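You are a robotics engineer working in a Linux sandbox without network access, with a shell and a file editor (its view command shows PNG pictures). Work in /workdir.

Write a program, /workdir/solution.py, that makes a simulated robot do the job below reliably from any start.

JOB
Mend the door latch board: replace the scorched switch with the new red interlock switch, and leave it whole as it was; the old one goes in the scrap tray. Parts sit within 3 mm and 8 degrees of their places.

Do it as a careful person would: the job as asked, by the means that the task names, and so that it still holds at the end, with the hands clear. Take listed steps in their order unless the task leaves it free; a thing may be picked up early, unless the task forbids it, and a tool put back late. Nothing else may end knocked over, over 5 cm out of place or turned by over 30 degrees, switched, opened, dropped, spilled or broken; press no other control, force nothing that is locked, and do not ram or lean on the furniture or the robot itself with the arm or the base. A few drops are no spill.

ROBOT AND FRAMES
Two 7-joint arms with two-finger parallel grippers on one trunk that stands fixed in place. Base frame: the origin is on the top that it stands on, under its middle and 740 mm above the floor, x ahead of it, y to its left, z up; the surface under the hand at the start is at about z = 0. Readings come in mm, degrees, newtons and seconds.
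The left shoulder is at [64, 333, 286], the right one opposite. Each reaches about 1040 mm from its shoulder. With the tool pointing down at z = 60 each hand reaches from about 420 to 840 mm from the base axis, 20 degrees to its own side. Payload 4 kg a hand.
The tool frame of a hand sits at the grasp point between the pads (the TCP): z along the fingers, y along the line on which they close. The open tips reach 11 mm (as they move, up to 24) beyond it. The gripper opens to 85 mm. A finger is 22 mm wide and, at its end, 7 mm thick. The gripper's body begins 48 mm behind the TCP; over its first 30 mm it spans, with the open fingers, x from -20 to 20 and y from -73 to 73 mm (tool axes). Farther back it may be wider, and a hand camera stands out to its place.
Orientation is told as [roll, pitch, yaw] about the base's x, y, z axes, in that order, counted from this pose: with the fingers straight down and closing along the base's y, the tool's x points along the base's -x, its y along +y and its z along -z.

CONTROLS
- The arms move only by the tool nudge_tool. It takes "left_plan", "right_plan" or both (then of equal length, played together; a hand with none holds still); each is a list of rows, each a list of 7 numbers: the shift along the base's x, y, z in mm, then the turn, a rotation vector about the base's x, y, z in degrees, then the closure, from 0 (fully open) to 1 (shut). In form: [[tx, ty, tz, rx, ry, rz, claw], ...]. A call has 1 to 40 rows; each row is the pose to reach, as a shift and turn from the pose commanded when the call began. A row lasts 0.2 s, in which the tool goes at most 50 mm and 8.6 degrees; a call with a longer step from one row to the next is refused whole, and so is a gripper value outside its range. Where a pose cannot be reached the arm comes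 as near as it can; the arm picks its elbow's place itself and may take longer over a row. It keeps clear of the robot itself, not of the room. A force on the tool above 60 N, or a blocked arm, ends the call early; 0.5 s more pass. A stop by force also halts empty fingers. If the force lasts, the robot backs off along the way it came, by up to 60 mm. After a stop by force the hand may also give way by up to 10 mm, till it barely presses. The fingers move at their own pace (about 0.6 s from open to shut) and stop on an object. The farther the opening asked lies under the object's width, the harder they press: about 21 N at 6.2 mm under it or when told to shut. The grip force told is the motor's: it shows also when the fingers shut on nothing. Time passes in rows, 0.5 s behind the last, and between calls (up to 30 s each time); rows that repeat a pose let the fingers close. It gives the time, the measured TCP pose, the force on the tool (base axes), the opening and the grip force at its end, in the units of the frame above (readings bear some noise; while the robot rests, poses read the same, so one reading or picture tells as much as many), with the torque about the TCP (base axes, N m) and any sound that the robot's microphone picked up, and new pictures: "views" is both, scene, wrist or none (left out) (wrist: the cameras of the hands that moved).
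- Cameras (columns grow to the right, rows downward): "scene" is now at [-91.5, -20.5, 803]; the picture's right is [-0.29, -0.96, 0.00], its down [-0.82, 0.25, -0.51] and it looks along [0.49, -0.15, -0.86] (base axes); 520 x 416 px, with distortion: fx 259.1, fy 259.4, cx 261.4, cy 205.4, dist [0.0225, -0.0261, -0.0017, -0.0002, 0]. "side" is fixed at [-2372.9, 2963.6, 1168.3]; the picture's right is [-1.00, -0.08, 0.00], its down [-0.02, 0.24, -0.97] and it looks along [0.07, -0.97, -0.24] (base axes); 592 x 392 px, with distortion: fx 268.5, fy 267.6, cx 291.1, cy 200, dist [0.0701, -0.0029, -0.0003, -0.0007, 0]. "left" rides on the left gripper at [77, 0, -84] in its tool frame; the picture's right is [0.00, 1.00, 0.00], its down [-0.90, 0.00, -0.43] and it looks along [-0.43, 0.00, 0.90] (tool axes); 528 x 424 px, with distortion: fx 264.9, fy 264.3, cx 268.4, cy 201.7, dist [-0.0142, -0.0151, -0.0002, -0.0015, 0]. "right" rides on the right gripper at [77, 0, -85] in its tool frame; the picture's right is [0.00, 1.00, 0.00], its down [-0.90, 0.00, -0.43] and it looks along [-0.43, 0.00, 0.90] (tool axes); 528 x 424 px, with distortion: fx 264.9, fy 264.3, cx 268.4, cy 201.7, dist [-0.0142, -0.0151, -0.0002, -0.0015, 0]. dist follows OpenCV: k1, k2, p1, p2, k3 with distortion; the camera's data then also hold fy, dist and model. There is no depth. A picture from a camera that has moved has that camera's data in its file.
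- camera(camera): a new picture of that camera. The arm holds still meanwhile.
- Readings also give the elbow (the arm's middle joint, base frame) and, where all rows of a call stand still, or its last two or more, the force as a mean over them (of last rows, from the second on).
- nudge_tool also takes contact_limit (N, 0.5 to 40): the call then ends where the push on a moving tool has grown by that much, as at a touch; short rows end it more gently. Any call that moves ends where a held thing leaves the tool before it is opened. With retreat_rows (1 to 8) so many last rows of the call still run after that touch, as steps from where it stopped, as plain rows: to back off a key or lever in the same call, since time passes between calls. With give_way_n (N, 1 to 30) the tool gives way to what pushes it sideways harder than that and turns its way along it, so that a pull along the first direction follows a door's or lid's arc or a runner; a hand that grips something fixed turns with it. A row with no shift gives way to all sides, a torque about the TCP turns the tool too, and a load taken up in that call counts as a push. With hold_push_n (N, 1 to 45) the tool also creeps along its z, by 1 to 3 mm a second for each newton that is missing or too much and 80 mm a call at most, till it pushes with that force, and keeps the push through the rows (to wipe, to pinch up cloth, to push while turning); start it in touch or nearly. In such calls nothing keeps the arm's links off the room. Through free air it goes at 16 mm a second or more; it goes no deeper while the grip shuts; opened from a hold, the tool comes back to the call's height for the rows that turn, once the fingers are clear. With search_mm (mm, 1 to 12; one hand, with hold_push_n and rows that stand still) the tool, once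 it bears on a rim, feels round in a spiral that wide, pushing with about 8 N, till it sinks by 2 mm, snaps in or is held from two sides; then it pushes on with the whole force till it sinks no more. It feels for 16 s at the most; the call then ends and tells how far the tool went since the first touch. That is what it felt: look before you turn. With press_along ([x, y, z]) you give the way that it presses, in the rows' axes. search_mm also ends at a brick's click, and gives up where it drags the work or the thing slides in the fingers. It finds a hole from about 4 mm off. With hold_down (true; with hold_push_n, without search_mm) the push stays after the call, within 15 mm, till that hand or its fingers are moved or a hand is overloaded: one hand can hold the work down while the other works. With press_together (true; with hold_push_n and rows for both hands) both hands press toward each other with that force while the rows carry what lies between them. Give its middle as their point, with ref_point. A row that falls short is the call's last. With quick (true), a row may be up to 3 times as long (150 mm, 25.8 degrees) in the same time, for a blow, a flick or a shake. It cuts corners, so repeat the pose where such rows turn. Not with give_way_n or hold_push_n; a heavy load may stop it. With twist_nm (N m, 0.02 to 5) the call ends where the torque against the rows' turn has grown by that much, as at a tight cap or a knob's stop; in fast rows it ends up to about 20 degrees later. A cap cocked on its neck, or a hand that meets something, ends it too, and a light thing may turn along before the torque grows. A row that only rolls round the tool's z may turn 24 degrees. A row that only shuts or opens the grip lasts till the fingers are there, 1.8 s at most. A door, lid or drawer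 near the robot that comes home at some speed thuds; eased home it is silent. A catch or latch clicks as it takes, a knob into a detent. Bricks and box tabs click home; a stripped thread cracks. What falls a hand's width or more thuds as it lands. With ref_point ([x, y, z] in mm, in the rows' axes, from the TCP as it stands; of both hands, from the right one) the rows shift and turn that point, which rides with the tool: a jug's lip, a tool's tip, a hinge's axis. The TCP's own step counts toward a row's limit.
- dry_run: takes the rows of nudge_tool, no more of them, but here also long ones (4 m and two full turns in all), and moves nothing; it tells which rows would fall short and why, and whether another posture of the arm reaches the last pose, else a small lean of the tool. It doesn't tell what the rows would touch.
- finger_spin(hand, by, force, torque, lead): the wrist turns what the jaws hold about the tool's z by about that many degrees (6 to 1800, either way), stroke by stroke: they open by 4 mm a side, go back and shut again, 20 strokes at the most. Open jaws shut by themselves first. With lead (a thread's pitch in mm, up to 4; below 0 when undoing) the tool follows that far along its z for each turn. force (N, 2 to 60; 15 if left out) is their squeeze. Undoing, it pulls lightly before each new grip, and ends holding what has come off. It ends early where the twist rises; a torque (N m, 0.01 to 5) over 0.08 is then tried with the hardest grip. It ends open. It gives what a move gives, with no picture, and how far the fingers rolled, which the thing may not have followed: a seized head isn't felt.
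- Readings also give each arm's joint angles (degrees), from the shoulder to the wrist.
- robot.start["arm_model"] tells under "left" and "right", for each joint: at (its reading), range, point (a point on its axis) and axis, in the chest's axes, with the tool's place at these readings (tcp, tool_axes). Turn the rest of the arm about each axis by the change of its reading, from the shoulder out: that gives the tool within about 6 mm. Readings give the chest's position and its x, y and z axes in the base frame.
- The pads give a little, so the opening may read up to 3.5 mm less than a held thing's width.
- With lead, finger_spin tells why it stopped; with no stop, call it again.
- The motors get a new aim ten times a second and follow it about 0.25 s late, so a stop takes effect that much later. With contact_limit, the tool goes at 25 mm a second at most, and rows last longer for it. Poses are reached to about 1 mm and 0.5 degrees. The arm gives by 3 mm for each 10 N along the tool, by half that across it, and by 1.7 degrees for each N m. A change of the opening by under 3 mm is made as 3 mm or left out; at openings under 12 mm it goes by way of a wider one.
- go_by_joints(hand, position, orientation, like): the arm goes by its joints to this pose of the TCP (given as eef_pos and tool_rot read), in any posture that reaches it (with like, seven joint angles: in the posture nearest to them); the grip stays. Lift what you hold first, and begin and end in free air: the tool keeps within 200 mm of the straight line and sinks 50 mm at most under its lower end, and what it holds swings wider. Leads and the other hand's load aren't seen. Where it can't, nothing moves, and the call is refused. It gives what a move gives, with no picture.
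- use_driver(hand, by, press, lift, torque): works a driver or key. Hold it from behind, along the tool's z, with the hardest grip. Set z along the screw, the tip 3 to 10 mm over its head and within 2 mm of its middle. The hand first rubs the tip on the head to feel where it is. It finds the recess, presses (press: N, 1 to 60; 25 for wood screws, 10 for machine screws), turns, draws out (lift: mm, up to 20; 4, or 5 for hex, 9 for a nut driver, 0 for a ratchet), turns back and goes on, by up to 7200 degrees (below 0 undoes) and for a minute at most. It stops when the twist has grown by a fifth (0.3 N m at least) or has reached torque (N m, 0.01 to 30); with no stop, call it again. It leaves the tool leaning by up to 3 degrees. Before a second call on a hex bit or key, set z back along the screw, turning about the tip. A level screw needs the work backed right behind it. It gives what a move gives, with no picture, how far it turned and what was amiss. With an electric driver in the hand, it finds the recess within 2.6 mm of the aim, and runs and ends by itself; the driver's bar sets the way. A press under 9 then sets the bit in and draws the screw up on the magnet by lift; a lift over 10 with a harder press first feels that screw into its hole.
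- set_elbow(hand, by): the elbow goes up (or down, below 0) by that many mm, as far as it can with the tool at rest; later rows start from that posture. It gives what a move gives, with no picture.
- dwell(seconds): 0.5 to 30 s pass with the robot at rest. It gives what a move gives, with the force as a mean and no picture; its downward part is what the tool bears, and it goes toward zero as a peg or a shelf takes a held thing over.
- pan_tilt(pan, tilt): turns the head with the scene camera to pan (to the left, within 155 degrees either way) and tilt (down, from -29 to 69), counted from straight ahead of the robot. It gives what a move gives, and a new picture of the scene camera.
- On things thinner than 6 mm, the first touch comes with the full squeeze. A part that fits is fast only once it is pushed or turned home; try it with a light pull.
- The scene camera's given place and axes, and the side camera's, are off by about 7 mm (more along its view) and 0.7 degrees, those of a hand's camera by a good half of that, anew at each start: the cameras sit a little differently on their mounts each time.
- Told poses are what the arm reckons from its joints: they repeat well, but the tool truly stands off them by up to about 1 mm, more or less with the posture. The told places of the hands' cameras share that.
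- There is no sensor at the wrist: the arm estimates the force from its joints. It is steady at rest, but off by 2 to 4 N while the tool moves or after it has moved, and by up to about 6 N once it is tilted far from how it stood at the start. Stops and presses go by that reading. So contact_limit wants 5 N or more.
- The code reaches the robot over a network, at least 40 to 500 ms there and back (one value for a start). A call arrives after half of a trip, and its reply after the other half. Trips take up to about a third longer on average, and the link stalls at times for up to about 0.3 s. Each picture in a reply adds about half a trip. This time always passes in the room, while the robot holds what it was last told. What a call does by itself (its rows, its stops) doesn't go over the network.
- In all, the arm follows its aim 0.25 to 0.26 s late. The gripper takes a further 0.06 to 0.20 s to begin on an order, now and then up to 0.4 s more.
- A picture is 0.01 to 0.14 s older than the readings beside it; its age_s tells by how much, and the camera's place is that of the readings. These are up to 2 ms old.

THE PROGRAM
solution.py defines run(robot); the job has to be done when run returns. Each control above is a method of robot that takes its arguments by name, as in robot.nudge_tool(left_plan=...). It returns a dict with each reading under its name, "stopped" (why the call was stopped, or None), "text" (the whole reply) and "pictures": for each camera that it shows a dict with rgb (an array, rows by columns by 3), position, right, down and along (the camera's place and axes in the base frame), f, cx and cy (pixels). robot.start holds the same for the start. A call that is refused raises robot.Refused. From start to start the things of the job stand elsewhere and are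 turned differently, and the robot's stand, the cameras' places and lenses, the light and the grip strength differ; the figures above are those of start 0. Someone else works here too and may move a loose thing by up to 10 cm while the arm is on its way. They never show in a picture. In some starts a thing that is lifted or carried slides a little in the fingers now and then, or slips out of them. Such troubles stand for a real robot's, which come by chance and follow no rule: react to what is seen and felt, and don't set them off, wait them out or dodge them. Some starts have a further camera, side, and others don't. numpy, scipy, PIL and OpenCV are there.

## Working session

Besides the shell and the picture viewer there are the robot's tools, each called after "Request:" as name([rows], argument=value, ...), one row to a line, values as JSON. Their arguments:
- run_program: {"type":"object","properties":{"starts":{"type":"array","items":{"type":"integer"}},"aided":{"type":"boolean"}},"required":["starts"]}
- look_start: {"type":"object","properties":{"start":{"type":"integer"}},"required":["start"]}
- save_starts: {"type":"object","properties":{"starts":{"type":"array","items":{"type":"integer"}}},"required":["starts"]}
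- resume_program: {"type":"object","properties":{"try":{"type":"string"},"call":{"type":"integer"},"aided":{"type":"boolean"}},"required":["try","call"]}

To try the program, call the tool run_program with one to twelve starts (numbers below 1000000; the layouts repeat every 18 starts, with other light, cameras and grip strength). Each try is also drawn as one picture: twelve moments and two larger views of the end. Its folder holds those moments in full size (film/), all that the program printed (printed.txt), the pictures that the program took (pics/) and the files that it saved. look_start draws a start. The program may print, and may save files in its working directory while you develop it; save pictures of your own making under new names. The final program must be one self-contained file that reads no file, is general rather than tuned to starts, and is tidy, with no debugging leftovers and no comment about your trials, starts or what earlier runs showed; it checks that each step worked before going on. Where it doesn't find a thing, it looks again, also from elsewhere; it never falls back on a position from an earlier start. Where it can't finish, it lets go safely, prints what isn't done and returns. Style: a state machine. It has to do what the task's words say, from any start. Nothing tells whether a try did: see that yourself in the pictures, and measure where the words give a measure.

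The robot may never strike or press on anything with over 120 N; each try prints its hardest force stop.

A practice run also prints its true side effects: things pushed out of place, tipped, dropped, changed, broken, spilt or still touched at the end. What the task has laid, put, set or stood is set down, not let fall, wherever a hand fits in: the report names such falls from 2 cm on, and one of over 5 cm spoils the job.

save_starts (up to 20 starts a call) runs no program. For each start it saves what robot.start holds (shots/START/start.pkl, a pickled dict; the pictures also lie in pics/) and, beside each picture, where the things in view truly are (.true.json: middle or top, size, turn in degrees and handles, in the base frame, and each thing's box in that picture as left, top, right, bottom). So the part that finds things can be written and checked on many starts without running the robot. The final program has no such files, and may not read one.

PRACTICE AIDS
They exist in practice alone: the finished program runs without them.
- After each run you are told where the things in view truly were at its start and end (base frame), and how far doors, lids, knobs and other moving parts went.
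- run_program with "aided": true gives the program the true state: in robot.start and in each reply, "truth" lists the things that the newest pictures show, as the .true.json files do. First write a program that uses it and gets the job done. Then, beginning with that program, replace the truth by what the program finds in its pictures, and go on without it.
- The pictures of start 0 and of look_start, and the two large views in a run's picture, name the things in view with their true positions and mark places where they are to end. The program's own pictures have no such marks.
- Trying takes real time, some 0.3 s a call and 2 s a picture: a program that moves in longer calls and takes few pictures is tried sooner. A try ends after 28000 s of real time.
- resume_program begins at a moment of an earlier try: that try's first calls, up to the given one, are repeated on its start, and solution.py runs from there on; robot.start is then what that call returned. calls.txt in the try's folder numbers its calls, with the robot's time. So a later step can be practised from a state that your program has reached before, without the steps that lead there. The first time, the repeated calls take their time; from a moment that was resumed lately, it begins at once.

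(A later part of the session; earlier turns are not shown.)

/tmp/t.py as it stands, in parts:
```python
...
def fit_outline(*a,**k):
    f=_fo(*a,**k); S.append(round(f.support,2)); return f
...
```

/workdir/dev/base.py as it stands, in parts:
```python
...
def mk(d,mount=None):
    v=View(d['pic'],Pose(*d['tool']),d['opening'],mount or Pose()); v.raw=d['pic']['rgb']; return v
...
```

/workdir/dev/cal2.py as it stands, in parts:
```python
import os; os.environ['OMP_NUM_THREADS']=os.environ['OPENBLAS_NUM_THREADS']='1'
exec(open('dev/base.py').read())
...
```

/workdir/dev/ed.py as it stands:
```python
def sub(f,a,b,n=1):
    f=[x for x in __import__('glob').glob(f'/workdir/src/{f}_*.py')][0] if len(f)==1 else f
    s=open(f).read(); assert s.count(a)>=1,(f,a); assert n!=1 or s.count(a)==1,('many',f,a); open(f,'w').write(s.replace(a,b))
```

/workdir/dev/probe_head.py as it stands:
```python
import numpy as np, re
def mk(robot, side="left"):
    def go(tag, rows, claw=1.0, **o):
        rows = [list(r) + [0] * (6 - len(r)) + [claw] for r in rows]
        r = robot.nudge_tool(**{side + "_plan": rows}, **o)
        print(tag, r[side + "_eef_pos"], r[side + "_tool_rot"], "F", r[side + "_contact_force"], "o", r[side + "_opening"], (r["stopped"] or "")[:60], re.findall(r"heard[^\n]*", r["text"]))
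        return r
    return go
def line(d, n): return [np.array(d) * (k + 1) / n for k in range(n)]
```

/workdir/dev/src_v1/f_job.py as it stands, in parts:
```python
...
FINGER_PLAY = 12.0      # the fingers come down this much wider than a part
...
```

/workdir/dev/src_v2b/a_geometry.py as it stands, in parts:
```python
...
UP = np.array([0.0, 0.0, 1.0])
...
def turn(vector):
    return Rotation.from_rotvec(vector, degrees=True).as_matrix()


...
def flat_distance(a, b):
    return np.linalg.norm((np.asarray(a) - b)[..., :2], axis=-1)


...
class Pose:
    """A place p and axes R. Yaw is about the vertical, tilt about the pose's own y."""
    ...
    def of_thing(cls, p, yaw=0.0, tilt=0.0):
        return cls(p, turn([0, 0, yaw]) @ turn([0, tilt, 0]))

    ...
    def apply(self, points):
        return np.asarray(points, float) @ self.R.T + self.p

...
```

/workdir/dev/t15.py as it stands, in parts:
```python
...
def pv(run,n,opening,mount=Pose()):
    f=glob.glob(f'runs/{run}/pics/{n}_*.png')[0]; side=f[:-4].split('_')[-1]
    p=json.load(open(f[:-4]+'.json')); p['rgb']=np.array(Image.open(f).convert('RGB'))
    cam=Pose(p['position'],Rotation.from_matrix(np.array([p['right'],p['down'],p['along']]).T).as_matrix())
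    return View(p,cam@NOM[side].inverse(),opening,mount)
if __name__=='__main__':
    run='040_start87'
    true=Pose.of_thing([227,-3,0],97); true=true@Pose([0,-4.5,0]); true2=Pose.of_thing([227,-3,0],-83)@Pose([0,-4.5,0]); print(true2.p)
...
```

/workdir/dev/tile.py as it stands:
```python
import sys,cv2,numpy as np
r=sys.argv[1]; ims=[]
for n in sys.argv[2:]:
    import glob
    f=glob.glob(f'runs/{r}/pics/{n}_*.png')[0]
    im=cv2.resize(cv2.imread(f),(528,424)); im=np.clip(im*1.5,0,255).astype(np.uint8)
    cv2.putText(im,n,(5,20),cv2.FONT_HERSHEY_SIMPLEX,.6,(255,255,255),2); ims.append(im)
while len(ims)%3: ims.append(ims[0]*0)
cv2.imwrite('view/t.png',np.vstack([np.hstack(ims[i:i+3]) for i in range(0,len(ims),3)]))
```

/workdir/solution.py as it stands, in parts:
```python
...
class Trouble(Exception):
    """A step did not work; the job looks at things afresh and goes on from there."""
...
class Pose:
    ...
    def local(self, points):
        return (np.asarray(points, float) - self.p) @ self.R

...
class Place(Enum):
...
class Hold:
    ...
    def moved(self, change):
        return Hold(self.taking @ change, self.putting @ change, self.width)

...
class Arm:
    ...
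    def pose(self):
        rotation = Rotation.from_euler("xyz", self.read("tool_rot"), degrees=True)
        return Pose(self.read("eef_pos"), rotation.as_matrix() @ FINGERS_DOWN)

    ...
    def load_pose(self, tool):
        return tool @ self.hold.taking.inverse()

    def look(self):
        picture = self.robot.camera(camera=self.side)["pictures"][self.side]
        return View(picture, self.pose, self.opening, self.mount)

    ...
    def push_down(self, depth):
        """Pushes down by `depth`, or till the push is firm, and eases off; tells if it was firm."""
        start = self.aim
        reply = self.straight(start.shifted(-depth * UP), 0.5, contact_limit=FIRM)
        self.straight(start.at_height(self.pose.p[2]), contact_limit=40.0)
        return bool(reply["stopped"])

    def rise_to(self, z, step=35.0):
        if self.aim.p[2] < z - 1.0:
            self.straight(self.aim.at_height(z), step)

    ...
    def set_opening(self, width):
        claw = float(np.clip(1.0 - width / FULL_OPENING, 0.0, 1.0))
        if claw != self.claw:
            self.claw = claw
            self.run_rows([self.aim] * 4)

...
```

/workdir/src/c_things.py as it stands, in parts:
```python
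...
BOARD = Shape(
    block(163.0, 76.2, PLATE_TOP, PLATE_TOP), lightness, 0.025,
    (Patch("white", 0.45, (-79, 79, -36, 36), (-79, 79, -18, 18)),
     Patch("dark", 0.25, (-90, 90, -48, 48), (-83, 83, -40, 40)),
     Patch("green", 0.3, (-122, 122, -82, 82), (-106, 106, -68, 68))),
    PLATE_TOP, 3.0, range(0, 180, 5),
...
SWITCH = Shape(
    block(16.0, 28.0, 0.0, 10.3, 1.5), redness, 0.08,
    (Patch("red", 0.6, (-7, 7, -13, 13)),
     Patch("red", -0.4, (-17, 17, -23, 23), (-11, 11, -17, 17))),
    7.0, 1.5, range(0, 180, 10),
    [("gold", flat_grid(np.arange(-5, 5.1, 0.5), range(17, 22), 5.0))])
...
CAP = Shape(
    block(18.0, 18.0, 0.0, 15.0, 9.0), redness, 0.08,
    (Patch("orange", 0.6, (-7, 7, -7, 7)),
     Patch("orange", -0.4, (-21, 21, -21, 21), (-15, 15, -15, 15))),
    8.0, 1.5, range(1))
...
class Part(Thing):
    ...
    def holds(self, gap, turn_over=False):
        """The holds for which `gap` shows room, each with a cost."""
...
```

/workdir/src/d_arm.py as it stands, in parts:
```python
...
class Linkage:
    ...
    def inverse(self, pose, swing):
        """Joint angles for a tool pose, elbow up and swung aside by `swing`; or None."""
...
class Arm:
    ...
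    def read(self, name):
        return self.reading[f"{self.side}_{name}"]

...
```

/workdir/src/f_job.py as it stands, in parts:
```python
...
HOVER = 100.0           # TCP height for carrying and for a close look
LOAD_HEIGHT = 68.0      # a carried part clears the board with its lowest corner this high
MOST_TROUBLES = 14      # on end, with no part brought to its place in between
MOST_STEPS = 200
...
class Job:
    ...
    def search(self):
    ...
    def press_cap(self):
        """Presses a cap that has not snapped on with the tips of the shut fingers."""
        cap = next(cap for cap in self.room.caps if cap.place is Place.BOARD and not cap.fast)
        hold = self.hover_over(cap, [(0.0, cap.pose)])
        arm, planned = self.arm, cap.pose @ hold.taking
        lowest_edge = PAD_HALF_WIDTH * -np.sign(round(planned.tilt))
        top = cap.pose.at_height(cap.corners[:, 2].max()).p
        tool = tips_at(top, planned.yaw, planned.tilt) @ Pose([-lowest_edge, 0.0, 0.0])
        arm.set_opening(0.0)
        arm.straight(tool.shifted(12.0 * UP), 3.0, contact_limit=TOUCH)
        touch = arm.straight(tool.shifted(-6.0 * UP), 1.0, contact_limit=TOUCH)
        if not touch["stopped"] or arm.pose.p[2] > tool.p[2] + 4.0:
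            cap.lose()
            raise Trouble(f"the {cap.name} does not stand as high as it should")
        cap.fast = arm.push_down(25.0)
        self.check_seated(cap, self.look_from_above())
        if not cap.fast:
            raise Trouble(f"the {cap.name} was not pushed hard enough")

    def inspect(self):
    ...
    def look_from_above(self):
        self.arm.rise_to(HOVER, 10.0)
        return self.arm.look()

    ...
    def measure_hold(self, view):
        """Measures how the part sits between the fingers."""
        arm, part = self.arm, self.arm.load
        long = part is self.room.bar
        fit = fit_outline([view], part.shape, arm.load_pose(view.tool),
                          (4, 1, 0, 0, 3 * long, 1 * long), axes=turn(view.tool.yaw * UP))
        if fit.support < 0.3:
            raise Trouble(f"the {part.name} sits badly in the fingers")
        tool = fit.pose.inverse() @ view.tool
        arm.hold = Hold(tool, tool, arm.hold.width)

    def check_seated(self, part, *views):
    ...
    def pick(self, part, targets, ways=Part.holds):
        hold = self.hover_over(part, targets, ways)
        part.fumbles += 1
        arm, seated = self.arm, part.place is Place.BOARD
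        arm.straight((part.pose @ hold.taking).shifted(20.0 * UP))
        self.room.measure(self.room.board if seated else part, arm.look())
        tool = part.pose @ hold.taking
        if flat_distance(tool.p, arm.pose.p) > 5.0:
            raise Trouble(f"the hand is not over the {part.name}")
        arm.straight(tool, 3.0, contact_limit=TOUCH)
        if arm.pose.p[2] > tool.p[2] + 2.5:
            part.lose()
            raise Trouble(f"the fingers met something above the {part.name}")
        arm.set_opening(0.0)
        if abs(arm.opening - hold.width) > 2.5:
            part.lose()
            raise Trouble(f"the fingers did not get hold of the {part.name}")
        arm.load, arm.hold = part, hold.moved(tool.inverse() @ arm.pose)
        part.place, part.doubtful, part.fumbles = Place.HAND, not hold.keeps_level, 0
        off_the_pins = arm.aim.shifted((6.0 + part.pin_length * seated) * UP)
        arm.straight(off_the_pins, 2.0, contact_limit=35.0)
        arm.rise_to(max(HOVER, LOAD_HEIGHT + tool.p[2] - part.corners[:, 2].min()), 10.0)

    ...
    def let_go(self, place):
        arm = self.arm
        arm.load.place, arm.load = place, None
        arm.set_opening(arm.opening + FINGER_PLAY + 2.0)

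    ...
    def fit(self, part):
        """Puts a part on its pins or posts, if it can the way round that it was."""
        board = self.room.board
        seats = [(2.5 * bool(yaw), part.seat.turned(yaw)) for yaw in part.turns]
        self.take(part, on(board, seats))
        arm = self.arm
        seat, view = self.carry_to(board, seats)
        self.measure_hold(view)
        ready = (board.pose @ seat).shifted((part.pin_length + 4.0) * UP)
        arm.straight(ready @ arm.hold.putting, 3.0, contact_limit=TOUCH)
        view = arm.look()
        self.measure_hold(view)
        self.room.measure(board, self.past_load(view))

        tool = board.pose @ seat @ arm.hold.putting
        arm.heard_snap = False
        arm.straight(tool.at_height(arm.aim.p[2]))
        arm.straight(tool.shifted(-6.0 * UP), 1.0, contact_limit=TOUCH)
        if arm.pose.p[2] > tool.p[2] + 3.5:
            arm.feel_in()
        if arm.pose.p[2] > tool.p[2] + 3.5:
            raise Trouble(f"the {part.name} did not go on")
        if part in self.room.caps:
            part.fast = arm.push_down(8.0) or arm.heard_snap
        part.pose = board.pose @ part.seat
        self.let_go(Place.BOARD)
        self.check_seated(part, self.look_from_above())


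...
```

```bash
cd /workdir && cat > dev/t17.py <<'E'
exec(open('dev/base.py').read())
import re
H=pickle.load(open('/tmp/holds.pkl','rb'))
def pos(l): return np.array(re.search(r'-> \[(.*?)\]',l).group(1).split(),float)
for name in ('SWITCH','CAP','BAR'):
    rows=[]
    for dx,dy,y0,sup,r,n in H[name,True]:
        L=open(f'runs/{r}/log.txt').read().split('\n'); i=[k for k,l in enumerate(L) if f'look v{n:03d}' in l][0]
        d=pickle.load(open(f'runs/{r}/v{n:03d}.pkl','rb')); tool=Pose(*d['tool'])
        b=re.match(r'    fit BOARD \[(.*?)\] y(\S+)',L[i+2])
        if not b or 'nudge' not in L[i+3] or 'nudge' not in L[i+4]: continue
        board=Pose.of_thing(np.array(b.group(1).split(),float),float(b.group(2)))
        k=i+4
        if 'search_mm' in L[k+1]: k+=1
        if abs(tool.tilt)>3 or name=='BAR': continue
        end=pos(L[k]); seats=[board.apply([x,4.5,0]) for x in (-68,0,68)]
        seat=min(seats,key=lambda s:flat_distance(s,end))
        rows.append((y0+dy,((seat-end)@turn(tool.yaw*UP))[1],k>i+4))
    if rows:
        a=np.array(rows); print(name,len(a),'seat y in the seated tool: sd %.2f max %.2f; measured y sd %.2f; slope %.2f'%(a[:,1].std(),abs(a[:,1]).max(),a[:,0].std(),np.polyfit(a[:,0],a[:,1],1)[0])); print('  searched (measured y, final y):',a[a[:,2]>0,:2].round(1).tolist())
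        print('  big:',a[abs(a[:,0])>.9,:2].round(1).tolist())
E
python3 dev/t17.py
```

```text
SWITCH 43 seat y in the seated tool: sd 0.65 max 1.80; measured y sd 0.77; slope 0.48
  searched (measured y, final y): [[-0.5, -1.2], [-0.6, -0.9], [-0.7, -1.8], [0.9, 0.9], [2.7, -1.0], [1.6, -0.3]]
  big: [[1.2, 0.9], [1.1, 0.8], [0.9, 0.9], [2.7, -1.0], [1.6, -0.3], [1.2, 0.6], [1.0, 0.8]]
CAP 85 seat y in the seated tool: sd 0.64 max 2.22; measured y sd 0.70; slope 0.80
  searched (measured y, final y): [[0.7, 0.2], [1.0, 1.0], [1.4, 1.0], [1.0, 0.3]]
  big: [[1.0, 0.4], [1.7, 1.2], [1.4, 1.2], [1.0, 1.0], [-0.9, -0.8], [1.1, 1.1], [1.4, 0.9], [-1.0, -0.3], [-1.1, -2.2], [1.0, 1.4], [1.4, 1.0], [1.1, 1.2], [1.0, 0.3], [1.2, 0.8], [-1.0, -0.3], [-1.2, -1.0], [-1.0, -1.0], [1.1, 0.5], [0.9, 0.1], [1.3, 0.8], [1.1, 0.6], [-1.3, -1.1]]
```

```bash
cd /workdir && cat > dev/t18.py <<'E'
import os; os.environ['OMP_NUM_THREADS']=os.environ['OPENBLAS_NUM_THREADS']='1'
src=open('dev/t15.py').read().split("if __name__")[0]; exec(src)
import re
H=pickle.load(open('/tmp/holds.pkl','rb'))
SP=(1,.3,.15,.08,.04,0)
def two(shape,vs,h0,sp):
    h=h0
    for v in vs:
        f=fit_outline([v],shape,v.tool@h,(4,sp,0,0,0,0),axes=turn(v.tool.yaw*UP)); h=v.tool.inverse()@f.pose
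    return h.p[0]-h0.p[0],h.p[1],f.support
for name,shape in (('SWITCH',SWITCH),('CAP',CAP)):
    R=[];tags=[]
    for dx,dy,y0,sup,r,n in H[name,True]:
        ds=[pickle.load(open(f'runs/{r}/v{k:03d}.pkl','rb')) for k in (n-1,n)]
        if not ds[0]['hold']: continue
        vs=[mk(d,Pose(*d['mount'])) for d in ds]; h0=Pose(*ds[0]['hold'][1:]); h0.p[1]=0
        R.append([two(shape,vs,h0,sp) for sp in SP]); tags.append(r)
        if name=='SWITCH' and r=='035_start51': keep=h0
    R=np.array(R)
    for i,sp in enumerate(SP): print(name,sp,'dx sd %.2f max %.2f  y sd %.2f max %.2f  sup mean %.2f min %.2f'%(R[:,i,0].std(),abs(R[:,i,0]).max(),R[:,i,1].std(),abs(R[:,i,1]).max(),R[:,i,2].mean(),R[:,i,2].min()))
    if name=='SWITCH':
        for t in ('035_start51','036_start57','036_start63'): print(t,R[tags.index(t)][:,1])
        m=Pose([2.79,-.1,-2.46],turn([-.19,-.35,-.39])); vs=[pv('040_start87',n,15.9,m) for n in (135,137)]
        print('87',np.array([two(SWITCH,vs,keep,sp) for sp in SP]).T)
E
python3 dev/t18.py
```

```text
SWITCH 1 dx sd 0.96 max 2.78  y sd 0.71 max 1.70  sup mean 0.87 min 0.37
SWITCH 0.3 dx sd 0.96 max 2.79  y sd 0.65 max 1.25  sup mean 0.87 min 0.35
SWITCH 0.15 dx sd 0.96 max 2.79  y sd 0.59 max 1.24  sup mean 0.88 min 0.36
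SWITCH 0.08 dx sd 0.95 max 2.79  y sd 0.42 max 1.17  sup mean 0.90 min 0.68
SWITCH 0.04 dx sd 0.95 max 2.79  y sd 0.15 max 0.38  sup mean 0.84 min 0.61
SWITCH 0 dx sd 0.95 max 2.80  y sd 0.00 max 0.00  sup mean 0.81 min 0.61
035_start51 [-1.   -0.96 -0.22 -0.08 -0.02 -0.  ]
036_start57 [1.7  1.13 0.65 0.12 0.02 0.  ]
036_start63 [ 1.25  1.25  1.24  0.32  0.01 -0.  ]
87 [[0.29 0.28 0.26 0.27 0.27 0.27]
 [1.4  1.29 0.34 0.14 0.03 0.  ]
 [0.53 0.54 0.64 0.82 0.78 0.8 ]]
CAP 1 dx sd 0.86 max 3.06  y sd 0.73 max 1.76  sup mean 0.70 min 0.49
CAP 0.3 dx sd 0.86 max 3.04  y sd 0.72 max 1.73  sup mean 0.71 min 0.50
CAP 0.15 dx sd 0.85 max 3.04  y sd 0.67 max 1.59  sup mean 0.70 min 0.48
CAP 0.08 dx sd 0.84 max 3.05  y sd 0.52 max 1.28  sup mean 0.70 min 0.50
CAP 0.04 dx sd 0.84 max 3.02  y sd 0.17 max 0.34  sup mean 0.64 min 0.38
CAP 0 dx sd 0.83 max 3.04  y sd 0.00 max 0.00  sup mean 0.60 min 0.37
```

```bash
cd /workdir && python3 - <<'E'
exec(open('dev/ed.py').read())
sub('f',"""        long = part is self.room.bar
        fit = fit_outline([view], part.shape, arm.load_pose(view.tool),
                          (4, 1, 0, 0, 3 * long, 1 * long), axes=turn(view.tool.yaw * UP))
""","""        hidden_sides = part is not self.room.bar     # the fingers cover them, and centre the part
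        spread = (4, 0.08, 0, 0, 0, 0) if hidden_sides else (4, 1, 0, 0, 3, 1)
        fit = fit_outline([view], part.shape, arm.load_pose(view.tool), spread,
                          axes=turn(view.tool.yaw * UP))
""")
sub('f',"arm.load, arm.hold = part, hold.moved(tool.inverse() @ arm.pose)","arm.load, arm.hold = part, hold.moved(Pose(tool.local(arm.pose.p) * [1, 0, 1]))")
sub('f',"""        if arm.pose.p[2] > tool.p[2] + 3.5:
            raise Trouble(f"the {part.name} did not go on")
        if part in self.room.caps:
            part.fast = arm.push_down(8.0) or arm.heard_snap
        part.pose = board.pose @ part.seat
        self.let_go(Place.BOARD)
        self.check_seated(part, self.look_from_above())
""","""        if arm.pose.p[2] > tool.p[2] + 3.5 or flat_distance(arm.pose.p, tool.p) > 5.0:
            raise Trouble(f"the {part.name} did not go on")
        for depth in CAP_PUSHES if part in self.room.caps else ():
            if not arm.heard_snap:
                arm.push_down(depth)
        part.pose = board.pose @ part.seat
        self.let_go(Place.BOARD)
        if part in self.room.caps:
            part.fast = arm.heard_snap
        self.check_seated(part, self.look_from_above())
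""")
sub('f',"""MOST_TROUBLES = 14 ""","""CAP_PUSHES = (8.0, 14.0)    # how far the aim goes past the touch; a stretched arm gives more
MOST_TROUBLES = 14 """)
sub('f',"""        cap.fast = arm.push_down(25.0)
        self.check_seated(cap, self.look_from_above())
""","""        cap.fast = arm.push_down(25.0)
        arm.rise_to(HOVER, 10.0)
        arm.set_opening(hold.width + FINGER_PLAY)
        self.check_seated(cap, arm.look())
""")
E
sed -n 1,10p src/f_job.py; awk '{printf "%s:%s ", $1, substr($4,1,3)}' runs/040_start80/calls.txt | cut -d' ' -f88-170; ls runs/040_start80/pics | grep png | sed -n 26,62p | tr '\n' ' '
cat dev/probe_head.py > solution.py; cat >> solution.py <<'E'
def run(robot):
    go = mk(robot)
    print(robot.start["left_eef_pos"], robot.start["left_contact_force"], robot.start["left_opening"], re.findall(r"heard[^\n]*", robot.start["text"]))
    for k in range(12):
        r = go(f"pull {k+1}", line([0, 0, 1.], 2))
        if "pop" in r["text"]: break
E
```

```text
# -------------------------------------------------------------------------------- job

HOVER = 100.0           # TCP height for carrying and for a close look
LOAD_HEIGHT = 68.0      # a carried part clears the board with its lowest corner this high
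CAP_PUSHES = (8.0, 14.0)    # how far the aim goes past the touch; a stretched arm gives more
MOST_TROUBLES = 14      # on end, with no part brought to its place in between
MOST_STEPS = 200

88:nud 89:nud 90:cam 91:nud 92:cam 93:nud 94:cam 95:nud 96:nud 97:nud 98:nud 99:nud 100:nud 101:nud 102:cam 103:nud 104:nud 105:cam 106:nud 107:cam 108:nud 109:go_ 110:cam 111:nud 112:cam 113:nud 114:go_ 115:go_ 116:go_ 117:go_ 118:nud 119:cam 120:nud 121:cam 122:nud 123:cam 124:nud 125:cam 126:nud 127:nud 128:nud 129:cam 130:nud 131:cam 132:nud 133:nud 134:nud 135:nud 136:nud 137:cam 138:nud 139:cam 140:nud 141:nud 142:nud 143:nud 144:nud 145:cam 146:nud 147:nud 148:nud 149:nud 150:cam 151:nud 152:nud 153:nud 154:cam 155:nud 156:cam 157:nud 158:nud 159:nud 160:nud 161:nud 162:cam 163:nud 164:cam 165:nud 166:nud 167:nud 168:nud 169:cam 170:nud
094_left.png 101_left.png 107_left.png 112_left.png 114_left.png 116_left.png 125_left.png 129_left.png 131_left.png 134_left.png 137_left.png 145_right.png 147_right.png 149_right.png 152_right.png 156_right.png 158_right.png 165_right.png 167_right.png 174_right.png 180_right.png 184_right.png 186_right.png 193_right.png 195_right.png 201_right.png 204_right.png 206_right.png 213_right.png 215_right.png 220_right.png 223_right.png 226_right.png 232_right.png 234_right.png 242_right.png 253_left.png 
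```

Request:
resume_program(try="040_start79", call=28, aided=true)

```text
start 79: the program ran to its end; ended at 63 s after 2 calls; force stops 0; side effects: lb cap0 is still touched; picture: runs/053_start79/film.png
truly, at the start (base frame, mm): latch board middle [365.0, -272.0, 24.0], turned -56.0 degrees; grey monitor switch middle [347.0, -237.0, 24.0], turned -56.0 degrees; red interlock switch middle [180.0, -230.0, 5.0], turned -8.0 degrees; blue sensing switch middle [392.0, -303.0, 24.0], turned -56.0 degrees; keeper bar middle [365.0, -272.0, 34.0], turned -56.0 degrees; retainer cap middle [327.0, -216.0, 47.0], turned -56.0 degrees; retainer cap middle [404.0, -328.0, 47.0], turned -56.0 degrees; scorched switch middle [369.0, -270.0, 24.0], turned -56.0 degrees; scrap top [511.0, -387.0, 4.0], turned -45.0 degrees; leaflet middle [481.0, -50.0, 133.0], turned -57.0 degrees; scrap tray middle [511.0, -387.0, 12.0], turned -45.0 degrees
truly, at the end (base frame, mm): latch board middle [365.0, -272.0, 24.0], turned -56.0 degrees; grey monitor switch middle [347.0, -237.0, 24.0], turned -56.0 degrees; red interlock switch middle [180.0, -230.0, 5.0], turned -8.0 degrees; blue sensing switch middle [392.0, -303.0, 24.0], turned -56.0 degrees; keeper bar middle [365.0, -272.0, 34.0], turned -56.0 degrees; retainer cap middle [327.0, -216.0, 49.0], turned -55.0 degrees; retainer cap middle [404.0, -328.0, 47.0], turned -56.0 degrees; scorched switch middle [369.0, -270.0, 24.0], turned -56.0 degrees; scrap top [511.0, -387.0, 4.0], turned -45.0 degrees; leaflet middle [481.0, -50.0, 133.0], turned -57.0 degrees; scrap tray middle [511.0, -387.0, 12.0], turned -45.0 degrees
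[326.2, -215.5, 67.4] [-0.8, 2.7, 0.5] 17.6 []
pull 1 [326.2, -215.4, 67.4] [0.0, 0.3, 4.4] F [0.1, 0.0, -2.6] o 17.6  []
pull 2 [326.2, -215.6, 68.7] [0.0, 0.3, 4.4] F [-3.0, -0.9, 0.7] o 17.6  ['heard: pop']
```

Request:
resume_program(try="040_start79", call=156, aided=true)

```text
start 79: the program ran to its end; ended at 308 s after 12 calls; force stops 0; side effects: lb cap0 is still touched; picture: runs/054_start79/film.png
truly, at the start (base frame, mm): latch board middle [365.0, -272.0, 24.0], turned -56.0 degrees; grey monitor switch middle [347.0, -237.0, 24.0], turned -56.0 degrees; red interlock switch middle [180.0, -230.0, 5.0], turned -8.0 degrees; blue sensing switch middle [392.0, -303.0, 24.0], turned -56.0 degrees; keeper bar middle [365.0, -272.0, 34.0], turned -56.0 degrees; retainer cap middle [327.0, -216.0, 47.0], turned -56.0 degrees; retainer cap middle [404.0, -328.0, 47.0], turned -56.0 degrees; scorched switch middle [369.0, -270.0, 24.0], turned -56.0 degrees; scrap top [511.0, -387.0, 4.0], turned -45.0 degrees; leaflet middle [481.0, -50.0, 133.0], turned -57.0 degrees; scrap tray middle [511.0, -387.0, 12.0], turned -45.0 degrees
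truly, at the end (base frame, mm): latch board middle [366.0, -272.0, 28.0], turned -56.0 degrees; grey monitor switch middle [348.0, -238.0, 30.0], turned -56.0 degrees; blue sensing switch middle [392.0, -304.0, 26.0], turned -56.0 degrees; keeper bar middle [366.0, -273.0, 38.0], turned -56.0 degrees; retainer cap middle [328.0, -217.0, 55.0], turned -58.0 degrees; retainer cap middle [302.0, -368.0, 8.0], turned -59.0 degrees; scorched switch middle [513.0, -387.0, 9.0], turned -45.0 degrees; leaflet middle [481.0, -50.0, 133.0], turned -57.0 degrees; scrap tray middle [511.0, -387.0, 12.0], turned -45.0 degrees
[326.0, -214.9, 66.8] [-1.9, -1.0, 1.1] 17.6 []
pull 1 [326.0, -214.9, 66.8] [0.2, 0.1, 154.4] F [-1.6, -1.6, -1.5] o 17.6  []
pull 2 [326.0, -214.9, 66.9] [0.2, 0.1, 154.4] F [-1.4, -2.0, -4.1] o 17.6  []
pull 3 [326.0, -214.9, 67.0] [0.1, 0.1, 154.4] F [-1.4, -2.2, -7.0] o 17.6  []
pull 4 [326.0, -214.9, 67.1] [0.2, 0.1, 154.4] F [-1.5, -2.0, -7.4] o 17.6  []
pull 5 [326.2, -214.9, 67.8] [0.2, 0.0, 154.4] F [-1.1, -2.4, -10.0] o 17.6  []
pull 6 [326.1, -215.2, 69.0] [0.1, 0.0, 154.4] F [-1.3, -2.4, -10.0] o 17.6  []
pull 7 [326.6, -215.2, 69.8] [0.2, 0.1, 154.3] F [-0.2, -3.3, -10.9] o 17.6  []
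pull 8 [327.0, -215.3, 70.9] [0.2, 0.2, 154.4] F [0.2, -3.2, -10.2] o 17.6  []
pull 9 [326.9, -215.5, 71.7] [0.2, 0.2, 154.4] F [0.0, -3.4, -10.7] o 17.6  []
pull 10 [326.9, -215.7, 73.1] [0.1, 0.2, 154.4] F [0.4, -5.4, -11.2] o 17.6  []
pull 11 [326.9, -215.7, 73.3] [0.1, 0.2, 154.4] F [0.3, -5.5, -11.1] o 17.6  []
pull 12 [327.3, -215.9, 74.7] [0.1, 0.2, 154.4] F [0.7, -5.5, -11.2] o 17.6  []
```

```bash
cd /workdir && python3 dev/tile.py 040_start80 116 137 158 165 167 174 180 193 195
```

```text
(no output)
```

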